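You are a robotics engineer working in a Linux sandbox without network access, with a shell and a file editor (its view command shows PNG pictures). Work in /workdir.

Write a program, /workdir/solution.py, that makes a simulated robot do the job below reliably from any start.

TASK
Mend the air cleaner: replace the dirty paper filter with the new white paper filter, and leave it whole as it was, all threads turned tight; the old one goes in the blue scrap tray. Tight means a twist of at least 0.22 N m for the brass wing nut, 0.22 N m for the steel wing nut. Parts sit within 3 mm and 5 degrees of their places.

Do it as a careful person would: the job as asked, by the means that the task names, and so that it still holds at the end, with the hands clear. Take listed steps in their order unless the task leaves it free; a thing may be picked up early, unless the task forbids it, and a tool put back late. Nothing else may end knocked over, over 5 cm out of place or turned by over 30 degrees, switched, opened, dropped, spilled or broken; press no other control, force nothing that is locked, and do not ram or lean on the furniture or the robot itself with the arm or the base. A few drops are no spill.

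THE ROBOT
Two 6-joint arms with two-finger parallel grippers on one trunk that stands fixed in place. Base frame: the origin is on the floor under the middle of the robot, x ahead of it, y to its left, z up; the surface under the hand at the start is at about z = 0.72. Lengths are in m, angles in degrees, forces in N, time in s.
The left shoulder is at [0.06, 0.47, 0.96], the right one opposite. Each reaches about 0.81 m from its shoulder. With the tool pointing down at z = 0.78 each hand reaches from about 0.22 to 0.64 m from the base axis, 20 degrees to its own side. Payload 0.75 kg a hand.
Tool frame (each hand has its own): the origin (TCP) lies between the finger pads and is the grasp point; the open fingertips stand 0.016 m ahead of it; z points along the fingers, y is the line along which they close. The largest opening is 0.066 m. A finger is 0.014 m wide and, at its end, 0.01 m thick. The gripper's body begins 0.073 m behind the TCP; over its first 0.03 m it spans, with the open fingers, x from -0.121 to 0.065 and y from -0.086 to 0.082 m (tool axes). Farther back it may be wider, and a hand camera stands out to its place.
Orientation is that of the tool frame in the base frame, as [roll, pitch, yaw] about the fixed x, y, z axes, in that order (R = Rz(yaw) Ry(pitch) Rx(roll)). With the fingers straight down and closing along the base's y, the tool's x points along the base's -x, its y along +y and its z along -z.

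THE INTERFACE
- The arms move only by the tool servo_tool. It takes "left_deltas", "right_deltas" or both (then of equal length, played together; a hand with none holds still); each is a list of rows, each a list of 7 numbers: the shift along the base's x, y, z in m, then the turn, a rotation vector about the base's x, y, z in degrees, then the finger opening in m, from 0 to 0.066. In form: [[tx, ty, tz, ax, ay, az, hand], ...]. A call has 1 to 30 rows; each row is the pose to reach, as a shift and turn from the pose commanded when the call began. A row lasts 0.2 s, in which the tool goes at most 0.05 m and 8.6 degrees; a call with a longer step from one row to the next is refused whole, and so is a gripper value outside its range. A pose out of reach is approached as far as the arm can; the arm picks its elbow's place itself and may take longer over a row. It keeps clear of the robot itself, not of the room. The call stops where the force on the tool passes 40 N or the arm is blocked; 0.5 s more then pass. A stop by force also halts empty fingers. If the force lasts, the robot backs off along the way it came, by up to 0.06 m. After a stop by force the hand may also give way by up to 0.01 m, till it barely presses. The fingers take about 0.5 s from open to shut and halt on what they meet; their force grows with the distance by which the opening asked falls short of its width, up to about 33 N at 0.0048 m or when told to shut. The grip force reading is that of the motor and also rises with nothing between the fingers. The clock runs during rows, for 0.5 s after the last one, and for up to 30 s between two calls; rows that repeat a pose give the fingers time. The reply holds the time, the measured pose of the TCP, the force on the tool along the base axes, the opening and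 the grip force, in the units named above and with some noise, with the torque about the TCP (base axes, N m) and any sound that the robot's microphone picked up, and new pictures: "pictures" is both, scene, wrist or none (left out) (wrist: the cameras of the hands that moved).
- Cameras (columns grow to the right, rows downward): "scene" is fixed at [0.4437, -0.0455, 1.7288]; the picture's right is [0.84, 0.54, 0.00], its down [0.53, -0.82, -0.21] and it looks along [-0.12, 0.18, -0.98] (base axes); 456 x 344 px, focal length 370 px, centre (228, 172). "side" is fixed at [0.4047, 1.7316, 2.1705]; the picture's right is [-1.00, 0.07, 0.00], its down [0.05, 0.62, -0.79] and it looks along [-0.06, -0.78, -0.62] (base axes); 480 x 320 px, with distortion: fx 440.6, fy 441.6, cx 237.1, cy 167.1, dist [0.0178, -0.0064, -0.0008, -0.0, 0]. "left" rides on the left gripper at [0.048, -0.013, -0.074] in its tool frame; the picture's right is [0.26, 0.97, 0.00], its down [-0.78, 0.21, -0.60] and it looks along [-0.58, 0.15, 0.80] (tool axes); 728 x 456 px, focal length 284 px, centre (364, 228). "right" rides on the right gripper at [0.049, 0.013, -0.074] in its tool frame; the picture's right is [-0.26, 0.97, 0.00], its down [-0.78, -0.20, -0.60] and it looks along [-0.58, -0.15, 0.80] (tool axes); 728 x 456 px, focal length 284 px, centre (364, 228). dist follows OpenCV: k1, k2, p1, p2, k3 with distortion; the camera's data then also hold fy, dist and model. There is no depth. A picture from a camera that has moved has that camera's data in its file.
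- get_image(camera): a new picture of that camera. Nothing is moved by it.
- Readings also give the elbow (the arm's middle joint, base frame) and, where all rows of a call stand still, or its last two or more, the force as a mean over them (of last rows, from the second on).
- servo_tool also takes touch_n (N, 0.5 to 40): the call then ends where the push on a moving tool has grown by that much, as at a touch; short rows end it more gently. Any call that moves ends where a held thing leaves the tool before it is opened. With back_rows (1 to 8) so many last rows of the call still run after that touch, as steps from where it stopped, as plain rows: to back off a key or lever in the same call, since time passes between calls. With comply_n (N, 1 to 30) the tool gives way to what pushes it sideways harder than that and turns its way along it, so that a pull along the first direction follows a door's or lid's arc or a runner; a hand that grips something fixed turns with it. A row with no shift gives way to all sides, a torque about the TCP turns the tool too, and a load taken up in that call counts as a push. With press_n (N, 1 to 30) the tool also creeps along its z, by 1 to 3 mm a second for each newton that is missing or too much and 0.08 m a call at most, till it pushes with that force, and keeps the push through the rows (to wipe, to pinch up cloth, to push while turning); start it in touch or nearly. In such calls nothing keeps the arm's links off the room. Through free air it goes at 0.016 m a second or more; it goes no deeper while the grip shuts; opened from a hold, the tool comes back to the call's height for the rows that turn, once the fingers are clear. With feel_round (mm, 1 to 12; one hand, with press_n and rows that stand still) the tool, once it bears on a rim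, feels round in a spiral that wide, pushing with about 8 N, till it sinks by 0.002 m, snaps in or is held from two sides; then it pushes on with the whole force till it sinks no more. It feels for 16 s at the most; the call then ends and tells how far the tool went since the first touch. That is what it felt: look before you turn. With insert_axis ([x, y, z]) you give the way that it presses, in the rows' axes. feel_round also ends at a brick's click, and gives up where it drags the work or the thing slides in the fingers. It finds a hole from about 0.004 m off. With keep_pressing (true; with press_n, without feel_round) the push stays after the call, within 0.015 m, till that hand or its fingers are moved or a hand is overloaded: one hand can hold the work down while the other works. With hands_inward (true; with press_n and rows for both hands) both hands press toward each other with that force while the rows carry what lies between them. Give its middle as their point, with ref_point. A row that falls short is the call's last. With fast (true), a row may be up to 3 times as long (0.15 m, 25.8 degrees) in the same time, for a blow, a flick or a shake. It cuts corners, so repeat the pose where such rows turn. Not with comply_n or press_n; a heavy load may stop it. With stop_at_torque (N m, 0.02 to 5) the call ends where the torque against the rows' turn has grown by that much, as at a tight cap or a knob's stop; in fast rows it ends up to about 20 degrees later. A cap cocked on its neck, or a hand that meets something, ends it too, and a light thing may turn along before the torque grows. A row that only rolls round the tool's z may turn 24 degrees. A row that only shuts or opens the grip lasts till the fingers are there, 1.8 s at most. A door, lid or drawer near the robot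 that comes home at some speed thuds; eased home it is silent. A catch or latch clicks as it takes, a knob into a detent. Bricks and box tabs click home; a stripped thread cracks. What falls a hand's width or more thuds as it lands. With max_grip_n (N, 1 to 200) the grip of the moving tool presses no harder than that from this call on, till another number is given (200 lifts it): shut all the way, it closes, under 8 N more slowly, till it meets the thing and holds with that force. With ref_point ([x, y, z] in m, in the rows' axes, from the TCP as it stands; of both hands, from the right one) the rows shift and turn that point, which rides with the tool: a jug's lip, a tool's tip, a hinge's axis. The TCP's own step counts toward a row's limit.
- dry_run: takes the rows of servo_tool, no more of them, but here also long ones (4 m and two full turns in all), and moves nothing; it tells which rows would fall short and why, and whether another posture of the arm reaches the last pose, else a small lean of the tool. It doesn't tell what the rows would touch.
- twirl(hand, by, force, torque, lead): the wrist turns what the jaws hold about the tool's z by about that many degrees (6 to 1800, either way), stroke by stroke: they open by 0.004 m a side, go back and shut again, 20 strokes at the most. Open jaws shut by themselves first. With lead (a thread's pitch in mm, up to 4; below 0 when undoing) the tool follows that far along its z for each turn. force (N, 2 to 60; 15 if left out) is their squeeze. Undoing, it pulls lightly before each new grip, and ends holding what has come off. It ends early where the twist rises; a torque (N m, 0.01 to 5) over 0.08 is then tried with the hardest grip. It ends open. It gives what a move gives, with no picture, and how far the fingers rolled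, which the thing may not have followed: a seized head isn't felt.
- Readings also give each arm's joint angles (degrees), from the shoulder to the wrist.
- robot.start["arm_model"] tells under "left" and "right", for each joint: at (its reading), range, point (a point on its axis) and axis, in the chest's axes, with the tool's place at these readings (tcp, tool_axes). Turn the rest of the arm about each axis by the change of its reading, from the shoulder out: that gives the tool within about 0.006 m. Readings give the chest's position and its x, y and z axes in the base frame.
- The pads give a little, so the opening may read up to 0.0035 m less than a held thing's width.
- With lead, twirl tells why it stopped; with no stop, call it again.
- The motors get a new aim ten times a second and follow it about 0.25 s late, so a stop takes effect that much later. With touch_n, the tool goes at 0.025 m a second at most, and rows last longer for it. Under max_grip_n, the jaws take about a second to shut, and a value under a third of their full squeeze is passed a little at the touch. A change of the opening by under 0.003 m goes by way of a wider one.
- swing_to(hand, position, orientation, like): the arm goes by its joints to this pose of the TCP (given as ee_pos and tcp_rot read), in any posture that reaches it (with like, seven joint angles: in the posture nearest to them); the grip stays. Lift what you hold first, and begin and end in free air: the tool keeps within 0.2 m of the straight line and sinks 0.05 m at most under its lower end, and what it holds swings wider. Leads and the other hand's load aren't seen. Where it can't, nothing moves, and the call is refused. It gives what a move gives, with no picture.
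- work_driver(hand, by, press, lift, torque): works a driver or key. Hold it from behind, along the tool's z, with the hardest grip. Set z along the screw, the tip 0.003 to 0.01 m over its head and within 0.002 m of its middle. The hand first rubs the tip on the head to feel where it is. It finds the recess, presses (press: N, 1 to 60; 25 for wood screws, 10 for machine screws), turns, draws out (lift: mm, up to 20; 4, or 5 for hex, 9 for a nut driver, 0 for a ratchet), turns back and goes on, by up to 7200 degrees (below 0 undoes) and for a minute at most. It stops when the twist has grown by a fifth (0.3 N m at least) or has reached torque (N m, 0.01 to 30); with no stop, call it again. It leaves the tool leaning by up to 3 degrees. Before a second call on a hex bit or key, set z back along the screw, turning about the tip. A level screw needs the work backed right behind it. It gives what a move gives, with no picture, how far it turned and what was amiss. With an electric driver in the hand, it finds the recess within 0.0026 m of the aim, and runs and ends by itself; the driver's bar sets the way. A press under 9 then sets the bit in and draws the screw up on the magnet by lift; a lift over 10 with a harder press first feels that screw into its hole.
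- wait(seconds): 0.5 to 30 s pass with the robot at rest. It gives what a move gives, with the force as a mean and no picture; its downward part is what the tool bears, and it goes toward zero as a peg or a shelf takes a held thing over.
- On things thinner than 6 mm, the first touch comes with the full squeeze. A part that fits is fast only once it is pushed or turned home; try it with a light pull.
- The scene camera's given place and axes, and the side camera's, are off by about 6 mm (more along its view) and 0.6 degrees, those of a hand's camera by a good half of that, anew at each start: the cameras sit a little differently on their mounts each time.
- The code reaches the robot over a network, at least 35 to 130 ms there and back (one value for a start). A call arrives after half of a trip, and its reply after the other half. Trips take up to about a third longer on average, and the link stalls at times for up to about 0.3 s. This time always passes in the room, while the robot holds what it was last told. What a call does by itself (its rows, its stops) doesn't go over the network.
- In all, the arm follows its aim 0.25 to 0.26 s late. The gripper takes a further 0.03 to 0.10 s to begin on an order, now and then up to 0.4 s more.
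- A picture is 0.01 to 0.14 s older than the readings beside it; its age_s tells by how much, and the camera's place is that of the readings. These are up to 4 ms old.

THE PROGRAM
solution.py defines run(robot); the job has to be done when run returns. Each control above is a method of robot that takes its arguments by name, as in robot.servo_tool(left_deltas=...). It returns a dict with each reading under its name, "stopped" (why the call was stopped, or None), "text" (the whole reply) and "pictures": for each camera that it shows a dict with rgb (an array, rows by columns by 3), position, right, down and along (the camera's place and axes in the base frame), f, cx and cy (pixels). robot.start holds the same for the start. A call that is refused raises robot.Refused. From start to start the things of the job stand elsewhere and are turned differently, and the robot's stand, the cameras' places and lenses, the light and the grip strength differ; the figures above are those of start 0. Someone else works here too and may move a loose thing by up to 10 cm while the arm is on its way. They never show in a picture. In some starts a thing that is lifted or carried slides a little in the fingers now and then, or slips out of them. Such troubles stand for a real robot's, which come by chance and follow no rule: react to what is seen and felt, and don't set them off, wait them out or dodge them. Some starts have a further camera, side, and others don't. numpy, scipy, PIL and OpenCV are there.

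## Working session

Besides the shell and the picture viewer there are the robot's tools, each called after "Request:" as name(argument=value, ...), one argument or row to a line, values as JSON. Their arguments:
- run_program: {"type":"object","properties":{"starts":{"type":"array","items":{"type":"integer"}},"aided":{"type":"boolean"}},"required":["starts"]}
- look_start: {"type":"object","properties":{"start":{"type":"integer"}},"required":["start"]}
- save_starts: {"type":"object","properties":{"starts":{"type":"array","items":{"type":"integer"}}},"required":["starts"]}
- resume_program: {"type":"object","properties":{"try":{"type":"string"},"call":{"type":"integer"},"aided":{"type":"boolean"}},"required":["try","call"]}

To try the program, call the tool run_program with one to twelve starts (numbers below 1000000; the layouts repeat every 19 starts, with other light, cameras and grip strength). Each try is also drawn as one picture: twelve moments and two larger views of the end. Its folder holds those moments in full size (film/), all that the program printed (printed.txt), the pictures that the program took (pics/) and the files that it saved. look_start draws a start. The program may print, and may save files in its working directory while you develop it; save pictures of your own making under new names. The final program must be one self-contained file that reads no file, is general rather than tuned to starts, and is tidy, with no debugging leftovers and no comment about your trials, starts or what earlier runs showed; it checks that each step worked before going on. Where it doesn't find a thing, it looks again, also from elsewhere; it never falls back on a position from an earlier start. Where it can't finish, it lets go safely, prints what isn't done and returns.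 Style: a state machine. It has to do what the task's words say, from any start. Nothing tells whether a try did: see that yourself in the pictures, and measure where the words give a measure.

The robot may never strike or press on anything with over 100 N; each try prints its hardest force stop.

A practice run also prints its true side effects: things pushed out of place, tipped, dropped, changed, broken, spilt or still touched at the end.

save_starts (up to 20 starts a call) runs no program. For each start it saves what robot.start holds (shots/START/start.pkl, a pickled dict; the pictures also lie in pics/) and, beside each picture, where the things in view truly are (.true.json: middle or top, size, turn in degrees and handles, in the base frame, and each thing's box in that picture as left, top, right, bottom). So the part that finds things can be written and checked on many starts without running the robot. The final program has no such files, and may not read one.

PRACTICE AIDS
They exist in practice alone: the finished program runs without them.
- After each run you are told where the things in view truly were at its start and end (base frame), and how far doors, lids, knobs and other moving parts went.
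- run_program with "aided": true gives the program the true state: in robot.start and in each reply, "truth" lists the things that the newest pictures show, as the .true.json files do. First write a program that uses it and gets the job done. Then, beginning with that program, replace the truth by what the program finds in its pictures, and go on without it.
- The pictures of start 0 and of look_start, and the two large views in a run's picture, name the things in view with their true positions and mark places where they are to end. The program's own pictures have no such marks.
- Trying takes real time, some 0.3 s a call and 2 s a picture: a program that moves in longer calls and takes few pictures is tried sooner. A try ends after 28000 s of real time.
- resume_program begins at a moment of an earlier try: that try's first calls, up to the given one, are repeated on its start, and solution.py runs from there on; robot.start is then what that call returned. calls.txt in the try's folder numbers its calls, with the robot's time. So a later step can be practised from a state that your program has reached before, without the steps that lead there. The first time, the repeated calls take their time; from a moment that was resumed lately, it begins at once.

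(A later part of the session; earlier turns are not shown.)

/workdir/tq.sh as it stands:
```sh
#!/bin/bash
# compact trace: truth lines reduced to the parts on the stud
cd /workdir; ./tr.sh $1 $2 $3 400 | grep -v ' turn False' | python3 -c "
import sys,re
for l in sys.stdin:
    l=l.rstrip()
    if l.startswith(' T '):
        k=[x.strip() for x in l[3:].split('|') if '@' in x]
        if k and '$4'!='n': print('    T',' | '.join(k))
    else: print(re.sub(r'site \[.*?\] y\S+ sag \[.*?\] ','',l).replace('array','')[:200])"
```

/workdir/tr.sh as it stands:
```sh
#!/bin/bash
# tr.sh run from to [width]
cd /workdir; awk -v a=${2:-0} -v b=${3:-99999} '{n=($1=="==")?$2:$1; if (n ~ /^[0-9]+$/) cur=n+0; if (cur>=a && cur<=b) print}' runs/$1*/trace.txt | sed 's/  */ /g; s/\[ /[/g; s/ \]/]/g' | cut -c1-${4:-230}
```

```bash
cd /workdir; cat src/h_world.py src/i_plan.py
```

```text
# ---------------------------------------------------------------- the cleaner and the bench

TAKING_ORDER = (STEEL_NUT, COVER, SLEEVE, BRASS_NUT, OLD_FILTER)
FITTING_ORDER = (NEW_FILTER, BRASS_NUT, SLEEVE, COVER, STEEL_NUT)


class Cleaner:
    """Where the cleaner stands, and the poses of the parts on it in its own frame."""

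    def __init__(self):
        self.pose = None
        self.parts = {part: Pose(UP * part.seat) for part in reversed(TAKING_ORDER)}

    @property
    def showing(self):
        return [part for part in self.parts if COVER not in self.parts or part in (COVER, STEEL_NUT)]

    def shape(self, parts):
        return sum((part.shape.placed(self.parts[part]) for part in parts), Shape())

    @property
    def thing(self):
        """The cleaner as it looks now."""
        top = next((part for part in (COVER, OLD_FILTER, NEW_FILTER) if part in self.parts), None)
        if top is None:
            return BASE
        paints = [(radius, z + top.seat, *rest) for radius, z, *rest in top.paints] + BASE.paints[1:]
        return Thing(BASE.name, BASE.shape + self.shape(self.showing), BASE.radius, top.seat + top.height,
                     top.rings, paints, is_round=False)

    @property
    def posts(self):
        """The room that the cleaner takes, as upright cylinders: (middle, radius, low, high)."""
        sizes = [(NECK, 0, 0.062), (BASE.radius, 0.062, 0.07), (0.012, 0.07, STUD_TOP)]
        sizes += [(part.radius, pose.pos[2], pose.pos[2] + part.height) for part, pose in self.parts.items()]
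        return [(self.pose.pos, *size) for size in sizes]

    def place_of(self, part):
        return self.pose @ self.parts[part]

    def seats(self, part):
        pos = self.parts[part].pos
        return np.linalg.norm(pos[:2]) < 0.0026 and abs(pos[2] - part.seat) < 0.002 and not self.parts[part].tilted

    def find(self, view, across, tilt, least):
        """The cleaner's pose in a hand camera's picture, or None if it has less than the least support."""
        thing = self.thing
        firm, top = set(thing.shape.names) - {"wings", "foam"}, UP * thing.height
        for rings in (None, thing.rings) if tilt < 3 else (thing.rings,):
            pose, support = best_of(locate(view, thing.shape, self.pose, top, across, max(tilt, 3 * bool(rings)),
                                           firm, rings), 0.8)
            if support > least:
                view = view.behind(self.shape(self.showing), pose)
                kept, turned = (fit(view, BASE.shape, start, top, 0.0006, (0.3, 0.3, 1), (2, 2))
                                for start in (pose, best_yaw(view, BASE.shape, pose, NO_SHIFT, ["plate"], 3)))
                return turned[0] if turned[1] > kept[1] + 0.1 else kept[0]
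        return None

    def inspect(self, hand, across=0.015):
        """Measures the cleaner, its parts and the held part in a new picture. Returns the picture if it shows
        the cleaner."""
        view = hand.look()
        if hand.part:
            hand.see_hold(view.behind(self.thing.shape, self.pose))
            view = view.behind(hand.part.shape, hand.held)
        pose = self.find(view, *((across, 1.5) if hand.levelled else (0.055, 7)), 0.8 if hand.part is COVER else 0.6)
        if pose is None:
            return None
        for part in self.showing:
            if self.parts[part].tilted:
                self.see_crooked(view, pose, part, self.parts[part], (0, 5), span(0.005, 0.0015), span(0.004, 0.004))
            else:
                self.see_part(view, pose, part, self.parts[part].pos[2] + span(0.003, 0.001))
        seen = hand.pose.inverse() @ pose
        hand.level(pose.axis)
        self.pose, hand.levelled, view.camera = hand.pose @ seen, True, hand.pose @ hand.mount
        return view

    def without(self, part):
        """The shape of all that shows of the cleaner but one part."""
        return BASE.shape + self.shape([other for other in self.showing if other is not part])

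    def see_part(self, view, base, part, heights, least=0.58):
        """Measures a part that is upright on the stud, near one of some heights. Returns whether it is there."""
        view = view.behind(self.without(part), base)
        guess, pivot, slack = base @ Pose(UP * np.mean(heights)), UP * part.pad, 0.003 if part.is_round else 0.0005
        shifts = grid(span(slack, 0.0006), span(slack, 0.0006), heights - np.mean(heights)) @ base.rot.T
        if part.is_round:
            starts = likely_poses(view, part.shape, guess, shifts, 0.0012, count=5)
        else:
            starts = [best_yaw(view, part.shape, guess, shifts, step=6)]
        pose, support = best_of(fit(view, part.shape, start, pivot, (0.001, 0.001, 0.002), (0.3, 0.3, 5), (3, 2, 2))
                                for start in starts)
        seen = support > least and part.painted(view, pose, NO_SHIFT, 1)[0][0]
        if seen:
            self.parts[part] = base.inverse() @ pose
        return seen

    def see_crooked(self, view, base, part, guess, tilts, across, rises):
        """Measures a round part that may hang askew on the stud. Returns whether it is there."""
        view, guesses = view.behind(self.without(part), base), tippings(base @ guess, part.middle, tilts)
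        pose = found(tilted_fits(view, part, guesses, grid(across, across, rises)), 0.7, 0.88)
        seen = pose is not None and pose.tilted
        if seen:
            self.parts[part] = base.inverse() @ pose
        return seen

    def bears(self, hand, part):
        """Looks whether a part is on the stud, and how it sits against the rest of the cleaner."""
        self.parts[part] = Pose(UP * part.seat)
        view, heights = self.inspect(hand) or hand.look(), np.arange(part.seat, STUD_TOP, 0.0012)
        base, _ = fit(view.behind(part.shape, self.place_of(part)), self.without(part), self.pose, UP * 0.1,
                      0.003, (1.5, 1.5, 2), (3, 2, 2))
        if not (part.is_round and (self.see_part(view, base, part, heights, 0.8) or
                                   self.see_crooked(view, base, part, Pose(), (0, 10, 20, 30),
                                                    span(0.022, 0.002), heights[::6])) or
                self.see_part(view, base, part, heights)):
            del self.parts[part]
        return part in self.parts


class Bench:
    """A map of the bench: where it is bare, how high the rest may be, and which parts stand on it."""

    CELL = 0.005
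    XS, YS = np.arange(0.1, 0.85, CELL), np.arange(-0.8, 0.8, CELL)

    def __init__(self):
        self.cells = grid(self.XS, self.YS, [BENCH_Z]).reshape(len(self.XS), len(self.YS), 3)
        self.bare = self.blue = self.heights = self.room = self.tray = None
        self.standing = {}

    def draw(self, views, cleaner):
        """Makes the map from pictures."""
        bare, glare, other, self.blue = np.zeros((4, *self.cells.shape[:2]), bool)
        beside = np.abs(self.distance_to(cleaner.pos) - 0.14) < 0.03
        for view in views:
            pixels = view.project(self.cells)
            r, g, b = np.moveaxis(view.sample(pixels), -1, 0)
            seen = view.clear(pixels) & (unit(view.camera.pos - self.cells)[..., 2] > 0.55)
            wood = seen & wooden(r, g, b)
            if (known := wood & (beside | bare)).any():
                wood &= g > 0.75 * np.percentile(g[known], 60)
                bare |= wood & ~glaring(r, g, b)
                glare |= wood
                other |= seen & ~wood
            self.blue |= seen & blue(r, g, b)
        patches = cv2.connectedComponents(cv2.medianBlur((bare | glare & ~other).astype(np.uint8), 3))[1]
        self.bare = patches == np.argmax(np.bincount(patches.ravel(), minlength=2)[1:]) + 1
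        self.reckon_heights(cleaner)
        self.room = cv2.distanceTransform(np.pad(self.bare, 1).astype(np.uint8), cv2.DIST_L2, 5)[1:-1, 1:-1] * self.CELL

    def reckon_heights(self, cleaner):
        taken = (np.cumsum(self.bare, axis=0) > 0) & ~self.bare & (self.distance_to(cleaner.pos) > 0.11)
        for part, pose in self.standing.items():
            taken &= self.distance_to(pose.at(part.middle)) > part.radius + 0.03
        bulky = cv2.morphologyEx((taken & ~self.blue & (self.distance_to(cleaner.pos) > 0.16)).astype(np.uint8),
                                 cv2.MORPH_OPEN, np.ones((17, 17), np.uint8))
        plate = np.all(np.abs(cleaner.inverse().at(self.cells)[..., :2]) < [0.075, 0.055], axis=2)
        heights = np.select([bulky > 0, self.blue, taken, plate], [0.25, 0.038, 0.055, PLATE_TOP - 0.005], -0.005)
        self.heights = cv2.dilate(heights.astype(np.float32), cv2.getStructuringElement(cv2.MORPH_ELLIPSE, (5, 5)))

    def changes(self, before, after, cleaner):
        """The places, away from the cleaner and the known parts, at which two pictures of a fixed camera differ,
        the nearest to the cleaner first."""
        pixels = after.project(self.cells)
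        change = np.log((after.sample(pixels) + 20) / (after.sample(pixels, before.soft) + 20))
        differs = (np.abs(change - np.median(change, axis=(0, 1))).max(2) > 0.15) & after.clear(pixels)
        differs &= self.distance_to(cleaner) > 0.075
        for part, pose in self.standing.items():
            differs &= self.distance_to(pose.at(part.middle)) > part.radius + 0.3 * part.height + 0.01
        count, patches = cv2.connectedComponents(differs.astype(np.uint8))
        places = [self.cells[patches == patch].mean(0) for patch in range(1, count) if (patches == patch).sum() > 3]
        return sorted(places, key=lambda place: np.linalg.norm(place - cleaner))

    def shun(self, spot):
        self.room = np.minimum(self.room, self.distance_to(spot) - 0.02)

    def distance_to(self, point):
        return np.linalg.norm(self.cells[..., :2] - point[:2], axis=-1)

    def admits(self, hand, tool, part, posts=(), margin=0.02):
        """Whether a hand, open for a part, is clear of the robot's deck, the things on the bench, the dirty filter's
        place in the tray and some further posts (middle, radius, low, high), even if it is tilted by a few degrees
        more than it reads."""
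        points = tool.at(hand_outline(part.opening, margin < 0.02))
        wrist = hand.chain.wrist(tool) + hand.chain.shoulder
        if np.any((points[:, 0] < 0.165) & (points[:, 2] < 0.915)) or (wrist[0] < 0.275 and wrist[2] < 0.98):
            return False
        heights = points[:, 2] - BENCH_Z - 0.06 * np.linalg.norm((points - tool.pos)[:, :2], axis=1)
        rows, cols = np.round((points[:, :2] - [self.XS[0], self.YS[0]]) / self.CELL).astype(int).T
        if np.any(heights < self.heights[rows.clip(0, len(self.XS) - 1), cols.clip(0, len(self.YS) - 1)]):
            return False
        others = [(pose.at(other.middle), other.radius + 0.025 * pose.tilted, 0, other.height)
                  for other, pose in ({OLD_FILTER: self.tray} | self.standing).items() if other is not part]
        return not any(np.any((np.linalg.norm(points[:, :2] - middle[:2], axis=1) < radius + margin) &
                              (heights > low - 0.015) & (heights < high + 0.008))
                       for middle, radius, low, high in [*others, *posts])

    def spots(self, part, cleaner, kept_free):
        """Bare places for a part, best first: near the cleaner, with room round them, and out of the way of
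        the points that are kept free."""
        room = self.room.copy()
        for other, pose in self.standing.items():
            if other is not part:
                room = np.minimum(room, self.distance_to(pose.at(other.middle)) - other.radius - 0.02)
        for point in kept_free[kept_free[:, 2] < BENCH_Z + part.height + 0.018]:
            room = np.minimum(room, self.distance_to(point))
        spare = (room - part.radius)[::3, ::3]
        cost = self.distance_to(cleaner.pos)[::3, ::3] - 4 * np.minimum(spare, 0.05)
        good = spare > 0.014
        return self.cells[::3, ::3][good][np.argsort(cost[good])]


# ---------------------------------------------------------------- choosing a hand and its postures

STEEP = 46  # the greatest lean in which a part is taken to the cleaner or the tray


@dataclass
class Stop:
    """A place at which a hand takes or leaves a part: a spot on the bench, or the cleaner. The hand comes
    from above, or along its fingers if it is `slanting`."""
    heading: float
    spot: np.ndarray = None
    slanting: bool = False
    axis: np.ndarray = field(default_factory=UP.copy)


@dataclass
class Plan:
    """How one hand carries a part from one stop to another. The lean is that against the part's axis."""
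    hand: Hand
    lean: float
    take: Stop
    leave: Stop


class Planner:
    """Finds hands, leans, headings and spots that are within reach and clear of everything."""

    def __init__(self, hands, cleaner, bench):
        self.hands, self.cleaner, self.bench = hands, cleaner, bench
        self.failures = Counter()  # by part, hand and lean

    def at_cleaner(self, part):
        """The hands and leans in which a part can be held from its seat to above the stud, best first,
        each with its stop."""
        if part.pitch:
            postures, stretch = [(-lean, 0) for lean in (0, 2, 4, 6, 8, 10)], 0.595
        else:
            leans = (20, 46) if part is COVER else (20, 28, 35, 40)  # in between, the cover hides all of the cleaner
            postures = [(lean, 180 + twist) for lean in leans for twist in (-25, 25, -45, 45, -65, 65)]
            postures, stretch = postures + [(0, twist) for twist in (0, -30, 30, -60, 60, -90, 90)], STRETCH
        foot, stops = self.cleaner.pose.pos, {}
        places = [Pose(foot + UP * z) for z in (part.seat, STUD_TOP + (0.004 if part.pitch else 0.012))]
        if crooked := part in self.cleaner.parts and self.cleaner.parts[part].tilted:
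            places.append(self.cleaner.place_of(part))
        for lean, twist in postures:
            for hand in sorted(self.hands, key=lambda hand: np.linalg.norm(foot - hand.chain.shoulder)):
                heading = hand.chain.azimuth(foot) + twist
                tools = [grasp_pose(place.at(UP * part.pad), heading, lean, axis=place.axis) for place in places]
                if all(hand.chain.reaches(tool, stretch) and (part.pitch or self.bench.admits(hand, tool, part))
                       for tool in tools):
                    stops.setdefault((hand, lean), Stop(heading, slanting=crooked))
        return stops

    def suits(self, hand, tool, part, slanting, margin):
        """Whether a hand can come down to a pose on the bench, touching nothing and with its wrist well bent."""
        chain, way = hand.chain, -tool.axis if slanting else UP
        near = [tool.shifted(way * gap) for gap in (-0.01, 0.06)]
        posts = self.cleaner.posts if slanting else [(self.cleaner.pose.pos, BASE.radius, 0, STUD_TOP)]
        if not (all(chain.reaches(pose, 0.6 - margin) for pose in near) and
                all(self.bench.admits(hand, tool.shifted(way * gap), part, posts, margin) for gap in (0, 0.04))):
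            return False
        angles = np.array([chain.inverse(pose) for pose in near + [hand.raised(near[1], z) for z in (0.92, 1.02)]])
        return angles[:, WRIST].min() > 15 and np.abs(angles[:, [FOREARM, ROLL]]).max() < 166

    def at_bench(self, hand, lean, part, spots, margin=0.012):
        """The first of some spots at which a hand can stand a part up."""
        near = np.linalg.norm((spots - hand.chain.shoulder)[:, :2], axis=1) < 0.58 + abs(lean) / 300
        for spot in spots[near][:120]:
            for heading in self.headings(hand, lean, spot):
                if self.suits(hand, grasp_pose(spot + UP * part.pad, heading, lean), part, False, margin):
                    return Stop(heading, spot)
        return None

    @staticmethod
    def headings(hand, lean, spot):
        """Headings all round, the handiest first."""
        return hand.chain.azimuth(spot) + (155 if lean > 0 else 0) + np.array(sorted(np.arange(-180, 180, 15), key=abs))

    def at_loose(self, hand, lean, part, pose, margin, slanting):
        """The stop at which a hand can hold a part that is on the bench in some pose: with the fingers closing
        nearly level, and across a nut's wings."""
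        axis, spot = pose.axis if pose.tilted else UP, np.array([*pose.pos[:2], max(pose.pos[2] + 0.003, BENCH_Z)])
        headings = self.headings(hand, lean, spot)
        if not part.is_round:
            ends = sorted((pose.yaw, pose.yaw + 180), key=lambda end: abs(wrap(end - headings[0])))
            headings = [end + twist for twist in sorted(span(48 if slanting else 16, 8), key=abs) for end in ends]
        tools = {heading: grasp_pose(spot + axis * part.pad, heading, lean, axis=axis) for heading in headings}
        for heading in sorted(tools, key=lambda heading: round(abs(tools[heading].rot[2, 1]), 1)):
            if abs(tools[heading].rot[2, 1]) < 0.5 and self.suits(hand, tools[heading], part, slanting, margin):
                return Stop(heading, spot, slanting, axis)
        return None

    def takes(self, part):
        """The hands and leans in which a part can be taken from where it is, each with its stop. The best come first,
        unless they have failed twice."""
        stops = self.at_cleaner(part) if part in self.cleaner.parts else self.from_bench(part)
        return dict(sorted(stops.items(), key=lambda entry: self.failures[(part, *entry[0])] // 2))

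    def from_bench(self, part):
        usual = [*self.at_cleaner(part), *((hand, lean) for lean in (20, 0, 30, -20, -35) for hand in self.hands)]
        leans = [35, 25, -45, 40, -52, 50, -60, 60, -70, 70, -77]
        if part is not COVER:
            leans += [85, 100, -100, 115, -115, 130, -130]
        steep = [(hand, lean) for lean in leans for hand in self.hands]
        pose, stops = self.bench.standing[part], {}
        for slanting in (True,) if pose.tilted else (False, True):
            for margin in (0.02, 0.008):
                for posture in usual + steep * slanting:
                    if posture not in stops and (stop := self.at_loose(*posture, part, pose, margin, slanting)):
                        stops[posture] = stop
            if stops:
                break
        return stops

    def to_cleaner(self, part):
        leaves = self.at_cleaner(part)
        return next((Plan(*posture, take, leaves[posture]) for posture, take in self.takes(part).items()
                     if posture in leaves), None)

    def to_bench(self, part, spots, steepest=STEEP):
        takes = self.takes(part)
        return next((Plan(hand, lean, take, leave) for margin in (0.024, 0.012) for (hand, lean), take in takes.items()
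                     if abs(lean) <= steepest and (leave := self.at_bench(hand, lean, part, spots, margin))), None)

    def to_takers(self, part, spots, takers):
        """A way to one of the spots at which one of some hands, each with its lean, can take a part on."""
        good = [any(self.at_bench(*posture, part, spot[None], 0.02) for posture in takers) for spot in spots[:100]]
        return self.to_bench(part, spots[:100][good], 90)

    def turned_round(self, part, spots):
        """A way to lay a part that has fallen over on one of the spots with its top toward the robot, as it has
        to lie to be stood up."""
        pose, takes = self.bench.standing.get(part), self.takes(part)
        for spot, taker, twist in product(spots[:240:5] if pose and pose.tilted else (), self.hands, (0, -40, 40)):
            middle, swing = pose.at(part.middle), bearing(taker.chain.shoulder - spot) + twist - bearing(pose.axis)
            laid = pose.turned(about_z(swing), middle).shifted((spot - middle) * [1, 1, 0])
            if any(self.at_loose(taker, lean, part, laid, 0.024, True) for lean in (40, 50)):
                for posture, take in takes.items():
                    if leave := self.at_loose(*posture, part, laid, 0.012, True):
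                        return Plan(*posture, take, leave)
        return None
```

```bash
cd /workdir; ./tq.sh 047_start71 560 700 n | cut -c1-190 | head -120; ls runs/047_start71* | head -80
```

```text
 576 BREAK brass wing nut top 0.51 idle 0.04 peak -0.35 [(69.8, 0.1), (69.5, 0.09), (68.9, 0.01), (68.8, -0.06), (68.6, -0.06), (68.2, -0.12), (67.5, -0.08), (66.8, -0.07), (66.0, -0.11), (6
 587 creep True idle 0.04 [(45.8, 0.02), (48.9, 0.15), (51.7, 0.22), (54.2, 0.3), (56.5, 0.32), (58.6, 0.29), (61.0, 0.26), (63.5, 0.27), (65.3, 0.29), (67.6, 0.4), (68.6, 0.5)]
 588 grip (0.046,) w 0.0457 f 0.1
 590 grip (0.046,) w 0.0457 f 0.0
== 591 CHECK brass wing nut sim 1039 real 1744
 592 inspect ok new f[0.2 -0.2 65.3] brass[-0.4 -0.4 127.1] 0.88 0.98 0.98 n0.89 b0.87
 592 bears brass wing nut True [-0.2 -0.1 0.1] 0.95 b0.88
== 592 CHOOSE brass wing nut sim 1039 real 1749
 plan right lean 20 take -144 [0.371 0.0895 0.7214] leave -158 None
== 592 PICK_UP foam sleeve sim 1039 real 1749
 597 bench (([370.7, 87.7, 718.1]), 0) 0.96 T foam [370 93] z0 t0 | base [0.451, -0.047] y-85.0
 599 bench (([371.3, 87.9, 718.5]), 0) 0.94 T foam [370 93] z0 t0 | base [0.451, -0.047] y-85.0
 601 bench (([371.4, 87.9, 718.6]), 0) 0.95 T foam [370 93] z0 t0 | base [0.451, -0.047] y-85.0
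 603 trim 2 rounds left [2. 0.3 0.9]
 606 slide True off [0.2 1.5 1.3] F [-7.6, -15.7, 4.4]
 608 trim 2 rounds left [0.2 0.3 0.2]
 609 grip (0, 14) w 0.0565 f 12.8
 612 hold [-12.3 0.1 41.6] ax [19.8 -0.1] w 0.0565 H0.9/1 T foam [371 95] z29 t0 | base [0.451, -0.047] y-85.0
== 612 PUT_ON foam sleeve sim 1067 real 1781
 614 inspect ok new f[0.1 -0.4 65.4] brass[0.7 -0. 126.9] HELD [103.2 -20.2 215.2] tilt [1.5 -0.8] hold [-12.3 0.1 41.6] H0.92/1 0.98 0.97 0.97 n0.99 b0.88
 616 inspect ok new f[-0.1 -0.3 64.9] brass[0. 0.1 127.2] HELD [0.3 -3.1 206.6] tilt [0.3 0.] hold [-12.3 0.1 41.7] H0.89/1 0.91 0.97 0.97 n0.94 b0.91
 623 slide True off [-2.2 0.7 -0.2] F [1.0, 2.7, 3.5] h 154.8
 624 inspect ok new f[-0. -0.6 65.3] brass[-0. -0. 125.5] HELD [-2.2 -2.9 154.8] tilt [0.1 0.] hold [-12.3 0.1 41.7] H0.92/1 0.95 0.97 0.97 n0.98 b0.83
 628 slide True off [-0.9 1.4 0.3] F [2.0, 2.2, 4.7] h 134.3
 629 inspect ok new f[-0. -0.6 65.3] brass[0.1 0. 126.2] HELD [-2. -1.5 134.4] tilt [0.1 0.1] hold [-12.3 0.1 41.7] H0.93/1 0.93 0.97 0.97 n0.93! b0.87
 631 inspect ok new f[-0. -0.6 65.3] brass[0.1 0.1 126.3] HELD [-1.8 -1.5 130.6] tilt [0.2 0.1] hold [-12.3 0. 41.7] H0.95/1 0.95 0.99 0.99 n0.98! b0.84
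 641 trim 10 rounds left [0.1 0.7 0.2]
 642 dip F [-5.0, -5.3, 1.7] h 118.8 at [1.2 -1.8 118.8]
 648 slide True off [-0.5 0.2 -1.1] F [0.0, 0.4, 3.2] h 76.9
 649 inspect ok new f[-0. -0.6 65.3] brass[0. 0. 125.6] HELD [-1.3 -1.3 75.7] tilt [-0.1 -0.1] hold [-12.6 0. 42.4] H0.85/24 0.91 0.99 0.99 n0.94! b0.85
 651 inspect ok new f[-0.2 -0.5 64.7] brass[-0. 0. 125.6] HELD [-0.9 -1.2 72.3] tilt [0.2 -0.3] hold [-12.4 -0.1 42.4] H0.84/1 0.89 0.93 0.93 n0.94 b0.84
 652 trim 1 rounds left [1.8 0.1 0.1]
 653 dip F [-7.7, -8.5, 3.7] h 69.5 at [0.7 0.2 69.5]
 655 grip (0.066,) w 0.0659 f 0.0
== 656 CHECK foam sleeve sim 1128 real 1897
 659 inspect ok new f[0.2 -0.6 65.7] brass[0.4 -0.5 126.4] foam [0.4 0.4 69.1] 0.97 0.97 0.97 n0.96 b0.9 f0.97
 659 bears foam sleeve True [0.6 -0. -0.1] 0.94 f0.97
== 659 CHOOSE foam sleeve sim 1134 real 1917
CHOOSE: no hand can take the cover to its next place
 plan right lean 20 take -144 [0.371 0.0895 0.7214] leave -158 None
== 659 RECOVER cover sim 1134 real 1927
 661 grip (0.066,) w 0.0659 f 0.1
== 662 SURVEY cover sim 1148 real 1939
 667 inspect ok new f[0.4 -0.8 66.7] brass[0.6 -0.5 127.1] foam [0.3 0.5 68.7] 0.96 0.98 0.98 n0.94 b0.93 f0.96
 672 inspect ok new f[0. -0.6 65.8] brass[0.1 -0. 126.5] foam [0.7 0.4 69.4] 0.83 0.9 0.9 n0.91 b0.81 f0.94
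 677 loose right at [517.9 -73.2 720.] (([459.1, -36.2, 765.4]), ([0.11, -0.99, -0.1])) 0.34 0.41 0.44 0.32 .. 13 .. 0.52 0.53 0.55 0.54 0.47
 681 loose left at [383.9 5.3 720.] (([289.1, -38.5, 758.6]), ([0.97, 0.04, 0.24])) 0.37 0.3 0.38 0.37 .. 14 .. 0.46 0.47 0.41 0.47 0.47
 685 loose right at [479. -133.6 720.] (([457.6, -55.7, 733.7]), ([-0.23, -0.13, 0.96])) 0.47 0.36 0.39 0.45 .. 14 .. 0.45 0.44 0.6 0.5 0.67
 689 loose left at [506.7 8.3 720.] (([439.2, -36.3, 757.]), ([0.03, -0.82, 0.56])) 0.33 0.45 0.29 0.35 .. 12 .. 0.58 0.53 0.45 0.42 0.42
 693 loose right at [308.5 -88. 720.] (([400.9, -82. , 745.1]), ([0.03, 0.89, 0.45])) 0.47 0.57 0.55 0.62 .. 14 .. 0.66 0.61 0.55 0.57 0.56
 695 loose right at [747.9 -239.4 720.] (([749. , -258.6, 724.7]), ([-0.01, 0.02, 1.])) 0.94
 695 search cover (([749. , -258.6, 724.7]), ([-0.01, 0.02, 1.]), 0) T cover [746 -250] z0 t0 | base [0.451, -0.047] y-85.0
== 695 CHOOSE cover sim 1313 real 2241
CHOOSE: no hand can take the cover to its next place
 plan right lean 20 take -144 [0.371 0.0895 0.7214] leave -158 None
== 695 RECOVER cover sim 1313 real 2249
 697 grip (0.066,) w 0.0659 f 0.1
== 698 SURVEY cover sim 1325 real 2256
calls.txt
ck_0_SURVEY.pkl
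ck_103_LIFT_OFF.pkl
ck_124_SET_DOWN.pkl
ck_141_CHOOSE.pkl
ck_141_GRASP.pkl
ck_14_CHOOSE.pkl
ck_14_GRASP.pkl
ck_161_LIFT_OFF.pkl
ck_186_SET_DOWN.pkl
ck_204_CHOOSE.pkl
ck_204_GRASP.pkl
ck_215_UNSCREW.pkl
ck_240_LIFT_OFF.pkl
ck_251_SET_DOWN.pkl
ck_268_CHOOSE.pkl
ck_268_GRASP.pkl
ck_280_LIFT_OFF.pkl
ck_301_SET_DOWN.pkl
ck_319_CHOOSE.pkl
ck_319_PICK_UP.pkl
ck_340_PUT_ON.pkl
ck_341_RECOVER.pkl
ck_344_SURVEY.pkl
ck_35_UNSCREW.pkl
ck_382_CHOOSE.pkl
ck_382_PICK_UP.pkl
ck_406_PUT_ON.pkl
ck_449_CHECK.pkl
ck_452_CHOOSE.pkl
ck_452_PICK_UP.pkl
ck_473_PUT_ON.pkl
ck_489_TIGHTEN.pkl
ck_591_CHECK.pkl
ck_592_CHOOSE.pkl
ck_592_PICK_UP.pkl
ck_612_PUT_ON.pkl
ck_656_CHECK.pkl
ck_659_CHOOSE.pkl
ck_659_RECOVER.pkl
ck_662_SURVEY.pkl
ck_695_CHOOSE.pkl
ck_695_RECOVER.pkl
ck_698_SURVEY.pkl
ck_70_LIFT_OFF.pkl
ck_731_CHOOSE.pkl
ck_731_RECOVER.pkl
ck_734_SURVEY.pkl
ck_75_SET_DOWN.pkl
ck_767_CHOOSE.pkl
ck_767_RECOVER.pkl
ck_770_SURVEY.pkl
ck_799_CHOOSE.pkl
ck_799_RECOVER.pkl
ck_802_SURVEY.pkl
ck_835_CHOOSE.pkl
ck_835_RECOVER.pkl
ck_838_SURVEY.pkl
ck_867_CHOOSE.pkl
ck_867_RECOVER.pkl
ck_870_SURVEY.pkl
ck_89_CHOOSE.pkl
ck_89_GRASP.pkl
ck_903_CHOOSE.pkl
ck_903_RECOVER.pkl
ck_906_SURVEY.pkl
ck_939_CHOOSE.pkl
film
film.png
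log.pkl
pics
printed.txt
solution.py
trace.txt
views.pkl
```

```bash
cd /workdir; ./tr.sh 047_start71 85 142 330 | grep -v "inspect\|trim\|slide" | head -50; cat off.py; cat runs/047_start71/printed.txt | tail -30
```

```text
 87 grip (0.046,) w 0.0457 f 0.1
 89 bench (array([568.1, -332.9, 721.]), -8) 0.94 T steel [566 -331] z0 t0 y-8.0 | base [0.455, -0.05] y-90.0
== 89 CHOOSE steel wing nut sim 213 real 403
 plan right lean 46 take -158 None leave -173 [0.745 -0.26 0.72]
== 89 GRASP cover sim 213 real 406
 T steel [566 -331] z0 t0 y-8.0 | cover@[1 1] z66 t0 | white [472 217] z0 t0 | base [0.455, -0.05] y-90.0
 T steel [566 -331] z0 t0 y-8.0 | cover@[1 1] z66 t0 | white [472 217] z0 t0 | base [0.455, -0.05] y-90.0
 T steel [566 -331] z0 t0 y-8.0 | cover@[1 1] z66 t0 | white [472 217] z0 t0 | base [0.455, -0.05] y-90.0
 102 grip (0, 200.0) w 0.0379 f 28.5
== 103 LIFT_OFF cover sim 240 real 443
 T steel [566 -331] z0 t0 y-8.0 | cover@[1 1] z66 t0 | white [472 217] z0 t0 | base [0.455, -0.05] y-90.0
 124 hold [-73.2 -2.4 76.9] ax [41.7 1.4] w 0.0379 H0.97/1 T cover@[-1 -4] z196 t0 | base [0.455, -0.05] y-90.0
== 124 SET_DOWN cover sim 260 real 475
 126 hold [-73.3 -2.4 76.9] ax [41.7 1.4] w 0.0379 H0.96/1 T cover [740 -253] z45 t2 | base [0.455, -0.05] y-90.0
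 139 grip (0.066,) w 0.066 f 0.1
 141 bench (array([748.5, -256.8, 721.]), 0) 0.9 T cover [746 -250] z0 t0 | base [0.455, -0.05] y-90.0
== 141 CHOOSE cover sim 281 real 508
 plan right lean 20 take -159 None leave -144 [0.37 0.085 0.72]
== 141 GRASP foam sleeve sim 281 real 516
# offline environment: src + harness
import glob,sys
exec(''.join(open(f).read() for f in sorted(glob.glob('/workdir/src/*.py'))))
exec(open('/workdir/devh.py').read())
class FakeRobot:
    Refused=RuntimeError
    def __init__(s,i): s.start=pickle.load(open(f'/workdir/shots/{i%19}/start.pkl','rb'))
def load(run,name):
    import re
    i=int(re.search(r'start(\d+)',run).group(1))
    n,obj=_U(open(glob.glob(f'/workdir/runs/{run}/ck_{name}.pkl')[0],'rb')).load(); obj.link.robot=FakeRobot(i)
    if hasattr(obj,'tray'): obj.bench.tray=obj.tray
    return obj
def bench_pic(job,sc=2,marks=()):
    b=job.bench; im=np.zeros((*b.bare.shape,3),np.uint8)
    im[b.heights>0.03]=(200,100,0); im[b.heights>0.05]=(90,90,90); im[b.heights>0.2]=(0,0,200); im[b.bare]=(120,200,230); im[b.bare&(b.heights>0)]=(80,150,170)
    im=cv2.resize(im,None,fx=sc,fy=sc,interpolation=cv2.INTER_NEAREST)
    def px(p): return (int((p[1]-b.YS[0])/b.CELL*sc+sc/2),int((p[0]-b.XS[0])/b.CELL*sc+sc/2))
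    cv2.circle(im,px(job.cleaner.pose.pos),int(0.045/b.CELL*sc),(255,255,255),1)
    cv2.polylines(im,[np.array([px(p) for p in b.tray.at(np.c_[oblong(.064,.054),np.zeros(4)])])],True,(0,255,0),1)
    for p,P in b.standing.items(): cv2.circle(im,px(P.pos),int(p.radius/b.CELL*sc),(0,128,255),1)
    for p,r,c in marks: cv2.circle(im,px(p),max(1,int(r/b.CELL*sc)),c,-1 if r<0.004 else 1)
    return im[::-1,::-1].copy()
341 PUT_ON: the left arm stopped: stopped in row 8 (left hand): the held thing left the tool; the commanded pose is now the measured one
659 CHOOSE: no hand can take the cover to its next place
695 CHOOSE: no hand can take the cover to its next place
731 CHOOSE: no hand can take the cover to its next place
767 CHOOSE: no hand can take the cover to its next place
799 CHOOSE: no hand can take the cover to its next place
835 CHOOSE: no hand can take the cover to its next place
867 CHOOSE: no hand can take the cover to its next place
903 CHOOSE: no hand can take the cover to its next place
939 CHOOSE: no hand can take the cover to its next place
943 not done: cover, steel wing nut
```

View /workdir/runs/047_start71/film.png

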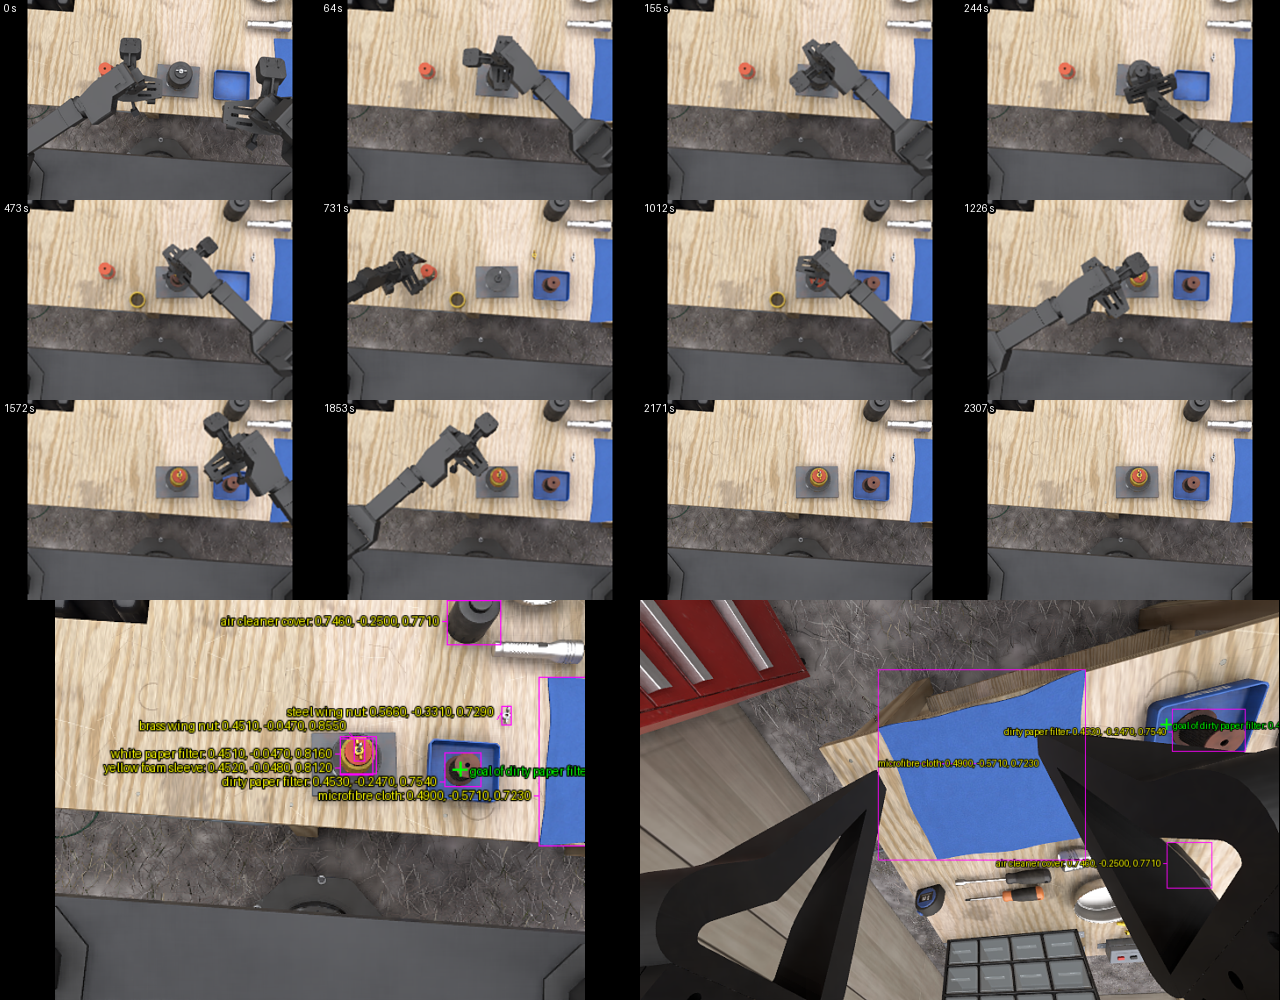

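```bash
cd /workdir; cat src/f_arm.py
```

```text
# ---------------------------------------------------------------- arms

WAIST, SHOULDER, ELBOW, FOREARM, WRIST, ROLL = range(6)
WIDE = 0.066
FINGERS_DOWN = np.diag([-1.0, 1.0, -1.0])
STRETCH = 0.59  # the farthest that a wrist is taken from its shoulder in free moves
USUAL_LAG = np.array([[-0.17, -2.2, -0.9, -0.13, -0.33, -0.25], [0.14, -0.1, 0.0, 0.13, 0.22, 0.22]])
LAG_SPREAD = np.array([0.4, 1.3, 0.8, 0.5, 0.6, 0.5])


class Trouble(Exception):
    """A step did not do what it should."""


class Link:
    """The robot, with its newest readings."""

    def __init__(self, robot):
        self.robot = robot
        self.readings = dict(robot.start)

    def call(self, name, **arguments):
        try:
            reply = getattr(self.robot, name)(**arguments)
        except self.robot.Refused as refusal:
            raise Trouble(f"the robot refused {name}: {refusal}") from refusal
        self.readings.update(reply)
        return reply


class Chain:
    """An arm's six joints. Angles are in degrees, and a rising roll turns a nut tight."""

    def __init__(self, start, side):
        model = start["arm_model"][side]
        points = np.array([*model["point"], model["tcp"]]) + start["chest position"]
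        self.shoulder = points[1]
        self.upper, self.fore, self.hand = np.linalg.norm(points[[3, 5, 7]] - points[[1, 3, 5]], axis=1)
        crank = model["at"][3] - angle_between(points[3] - points[1], points[5] - points[3])
        self.low, self.high = np.array(model["range"])[[0, 1, 3, 4, 5, 6]].T + [0, crank, -crank, 0, 0, 0]

    def forward(self, angles):
        upper = about_z(angles[WAIST]) @ about_y(angles[SHOULDER])
        fore = upper @ about_y(angles[ELBOW])
        hand = fore @ about_z(angles[FOREARM]) @ about_y(angles[WRIST]) @ about_z(angles[ROLL])
        return Pose(self.shoulder + (self.upper * upper + self.fore * fore + self.hand * hand)[:, 2], hand)

    def inverse(self, pose):
        wrist = self.wrist(pose)
        elbow = np.arccos(np.clip((wrist @ wrist - self.upper ** 2 - self.fore ** 2) / (2 * self.upper * self.fore),
                                  -1, 1))
        shoulder = angle_between(wrist, UP) - bearing([self.upper + self.fore * np.cos(elbow),
                                                       self.fore * np.sin(elbow)])
        hand = (about_z(bearing(wrist)) @ about_y(shoulder + np.degrees(elbow))).T @ pose.rot
        return np.array([bearing(wrist), shoulder, np.degrees(elbow), bearing(hand[:, 2]),
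                         angle_between(hand[:, 2], UP), bearing([-hand[2, 0], hand[2, 1]])])

    def wrist(self, pose):
        return pose.pos - self.hand * pose.axis - self.shoulder

    def azimuth(self, point):
        return bearing(point - self.shoulder)

    def reaches(self, pose, stretch=STRETCH, spare=4):
        if not 0.2 < np.linalg.norm(self.wrist(pose)) <= stretch:
            return False
        angles = self.inverse(pose)
        return bool(np.all((angles > self.low + spare) & (angles < self.high - spare)))

    def eased(self, pose, stretch=STRETCH):
        """The pose, leant just enough to bring the wrist within reach."""
        hinge = np.radians(unit(np.cross(pose.axis, pose.pos - self.shoulder)))
        for lean in np.arange(0, 60, 0.5):
            leant = Pose(pose.pos, turn(hinge * lean) @ pose.rot)
            if np.linalg.norm(self.wrist(leant)) <= stretch:
                return leant
        return pose


class Arm:
    """One arm. Each joint trails its command by an amount that depends on the way it is going: `lag` holds that
    for both ways and is learnt from the readings. `sag` is the hand's tilt that the readings don't show.
    After a call that ended early the arm is `adrift`: its command is known only roughly."""

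    def __init__(self, link, side):
        self.link, self.side = link, side
        self.chain = Chain(link.robot.start, side)
        self.lag = USUAL_LAG.copy()
        self.way = np.ones(6, int)
        self.sag = np.zeros(3)
        self.command = self.meant = self.angles
        self.opening = WIDE
        self.adrift = True

    def read(self, name):
        return self.link.readings[f"{self.side}_{name}"]

    @property
    def angles(self):
        rot = Rotation.from_euler("xyz", self.read("tcp_rot"), degrees=True).as_matrix()
        return self.chain.inverse(Pose(self.read("ee_pos"), rot))

    @property
    def pose(self):
        return self.pose_at(self.angles)

    @property
    def twist(self):
        """The torque with which the hand turns clockwise."""
        return float(-self.pose.axis @ self.read("moment"))

    def sagged(self, pose, share=1.0):
        return Pose(pose.pos, turn(about_z(self.chain.azimuth(pose.pos)) @ self.sag * share) @ pose.rot)

    def pose_at(self, angles):
        return self.sagged(self.chain.forward(angles))

    def level(self, seen_up):
        """Learns the sag from the direction in which an upright thing seems to stand."""
        self.sag = self.sag + about_z(-self.chain.azimuth(self.pose.pos)) @ turn_vector(tilt_onto(seen_up, UP))

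    def send(self, rows, **options):
        """Plays rows. Returns whether a stop on torque ended them; any other early end is trouble."""
        reply = self.link.call("servo_tool", **{f"{self.side}_deltas": np.array(rows, float).tolist()},
                               pictures="none", **options)
        if reply["stopped"] or "as far as the arm can" in reply["text"]:
            self.meant, self.adrift = self.angles, True
            if "torque grew" not in str(reply["stopped"]):
                self.command = self.meant
                raise Trouble(f"the {self.side} arm stopped: {reply['stopped'] or 'out of reach'}")
            self.command = np.r_[self.command[:ROLL], self.meant[ROLL]]
        return bool(reply["stopped"])

    def play(self, commands, hold=1):
        commands = list(commands) + [commands[-1]] * hold
        for batch in np.array_split(commands, (len(commands) + 20) // 21):
            first = self.chain.forward(self.command)
            aims = [self.chain.forward(command) for command in batch]
            self.send([[*(aim.pos - first.pos), *np.degrees(turn_vector(aim.rot @ first.rot.T)), self.opening]
                       for aim in aims])
            self.command = batch[-1]

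    def follow(self, path, learn=True):
        """Takes the joints along a list of angles."""
        commands, asked = [self.command], np.zeros(6, bool)
        for angles in path:
            going = np.abs(angles - self.meant) > 0.02
            self.way = np.where(going, angles > self.meant, self.way).astype(int)
            self.meant = np.where(going, angles, self.meant)
            asked |= going
            commands += self.rows_between(commands[-1], np.where(going, angles + self.lag[self.way, range(6)],
                                                                 commands[-1]))
        self.play(commands[1:])
        if learn:
            self.lag[self.way, range(6)] += 0.3 * asked * (not self.adrift) * np.clip(self.meant - self.angles, -1, 1)
            self.lag = np.sort(np.clip(self.lag, USUAL_LAG - LAG_SPREAD, USUAL_LAG + LAG_SPREAD), axis=0)
            self.meant = self.angles

    def rows_between(self, a, b):
        start, end = self.chain.forward(a), self.chain.forward(b)
        count = int(max(np.linalg.norm(end.pos - start.pos) / 0.047,
                        np.degrees(np.linalg.norm(turn_vector(end.rot @ start.rot.T))) / 8.3)) + 1
        return list(np.linspace(a, b, count + 1)[1:])

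    def move(self, *goals, step=0.03, learn=True):
        """Takes the tool along straight lines through the goals."""
        path = [self.meant]
        for goal in goals:
            goal = self.chain.eased(self.sagged(goal, -1), 0.601)
            start, first, last = self.chain.forward(path[-1]), path[-1], self.chain.inverse(goal)
            if not self.chain.reaches(goal, 0.602, 1.5):
                raise Trouble(f"the {self.side} arm cannot reach {np.round(goal.pos, 3)}")
            swing = turn_vector(tilt_onto(start.axis, goal.axis))
            count = int(max(np.linalg.norm(goal.pos - start.pos) / step,
                            np.degrees(np.linalg.norm(swing)) / 5, abs(last[ROLL] - first[ROLL]) / 6.5)) + 1
            for share in np.linspace(0, 1, count + 1)[1:]:
                angles = self.chain.inverse(Pose(start.pos + (goal.pos - start.pos) * share,
                                                 turn(swing * share) @ start.rot))
                angles[ROLL] = first[ROLL] + (last[ROLL] - first[ROLL]) * share
                path.append(angles)
        self.follow(path[1:], learn)

    def swing(self, goal):
        """Goes to a pose in free air, after which the command is known exactly."""
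        self.link.call("swing_to", hand=self.side, position=goal.pos.tolist(), like=list(self.read("joint angles")),
                       orientation=Rotation.from_matrix(goal.rot).as_euler("xyz", degrees=True).tolist())
        self.command, self.meant, self.adrift = self.chain.inverse(goal), self.angles, False

    def steps_to(self, point, target):
        """The turns of shoulder, forearm and wrist that bring a point of the tool onto a target close by,
        and how far each of them moves it."""
        angles = self.angles
        here = self.pose_at(angles).at(point)
        joints = np.eye(6)[[SHOULDER, FOREARM, WRIST]]
        motions = np.array([self.pose_at(angles + 0.1 * joint).at(point) - here for joint in joints]) / 0.1
        steps = np.linalg.solve(motions.T, target - here)
        return joints * steps[:, None], np.abs(steps) * np.linalg.norm(motions, axis=1)

    def trim(self, point, target, across, along=np.inf):
        """Brings a point of the tool onto a target; without `along`, onto the shoulder's arc through it."""
        for _ in range(10):
            steps, sizes = self.steps_to(point, target)
            wrong = sizes > [along, across, across]
            if not wrong.any():
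                return
            self.meant = self.angles
            self.follow([self.meant + np.clip(wrong @ steps, -2, 2)])

    def dip(self, point, rise):
        """Raises or lowers a point of the tool a little by the shoulder alone, which cannot stray sideways."""
        self.meant = self.angles
        step = self.steps_to(point, self.pose.at(point) + UP * rise)[0][0]
        self.follow([self.meant + step * share for share in (0.33, 0.67, 1)], learn=False)

    def slide(self, goal, step, push=8.0):
        """Goes straight to a pose above or below, step by step. Returns False if the tool meets something on the way.
        The push at which it gives up includes the joints' friction, which is higher on the way up."""
        start = self.pose_at(self.meant).pos
        way = unit(goal.pos - start)
        push += 7 * (way[2] > 0)
        for pos in np.linspace(start, goal.pos, int(np.linalg.norm(goal.pos - start) / step) + 2)[1:]:
            before = self.pose.pos
            self.move(Pose(pos, goal.rot), learn=False)
            force, slowed = -way[2] * self.read("contact_force")[2], (self.pose.pos - before) @ way < 0.5 * step
            if force > (push if slowed else push + 5) or (pos - self.pose.pos) @ way > 0.02:
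                return False
        return True

    def relax(self):
        """Stops pushing, wherever the tool is."""
        self.meant = self.angles
        self.play(self.rows_between(self.command, self.meant + self.lag.mean(0)), hold=0)

    def grip(self, opening, force=200.0):
        self.opening = opening
        self.send([[0, 0, 0, 0, 0, 0, opening]] * 2, max_grip_n=force)
        return self.read("width")

    def spin(self, rows, shift=np.zeros(3), **options):
        """Plays rows of (roll, share of the shift, opening). Returns whether a stop on torque ended them."""
        aim = self.chain.forward(self.command)
        roll, share, self.opening = rows[-1]
        if self.send([[*(shift * share), *(aim.axis * roll), opening] for roll, share, opening in rows], **options):
            return True
        self.command = self.chain.inverse(aim.shifted(shift * share)) + np.eye(6)[ROLL] * roll
        self.meant = self.angles
        return False
```

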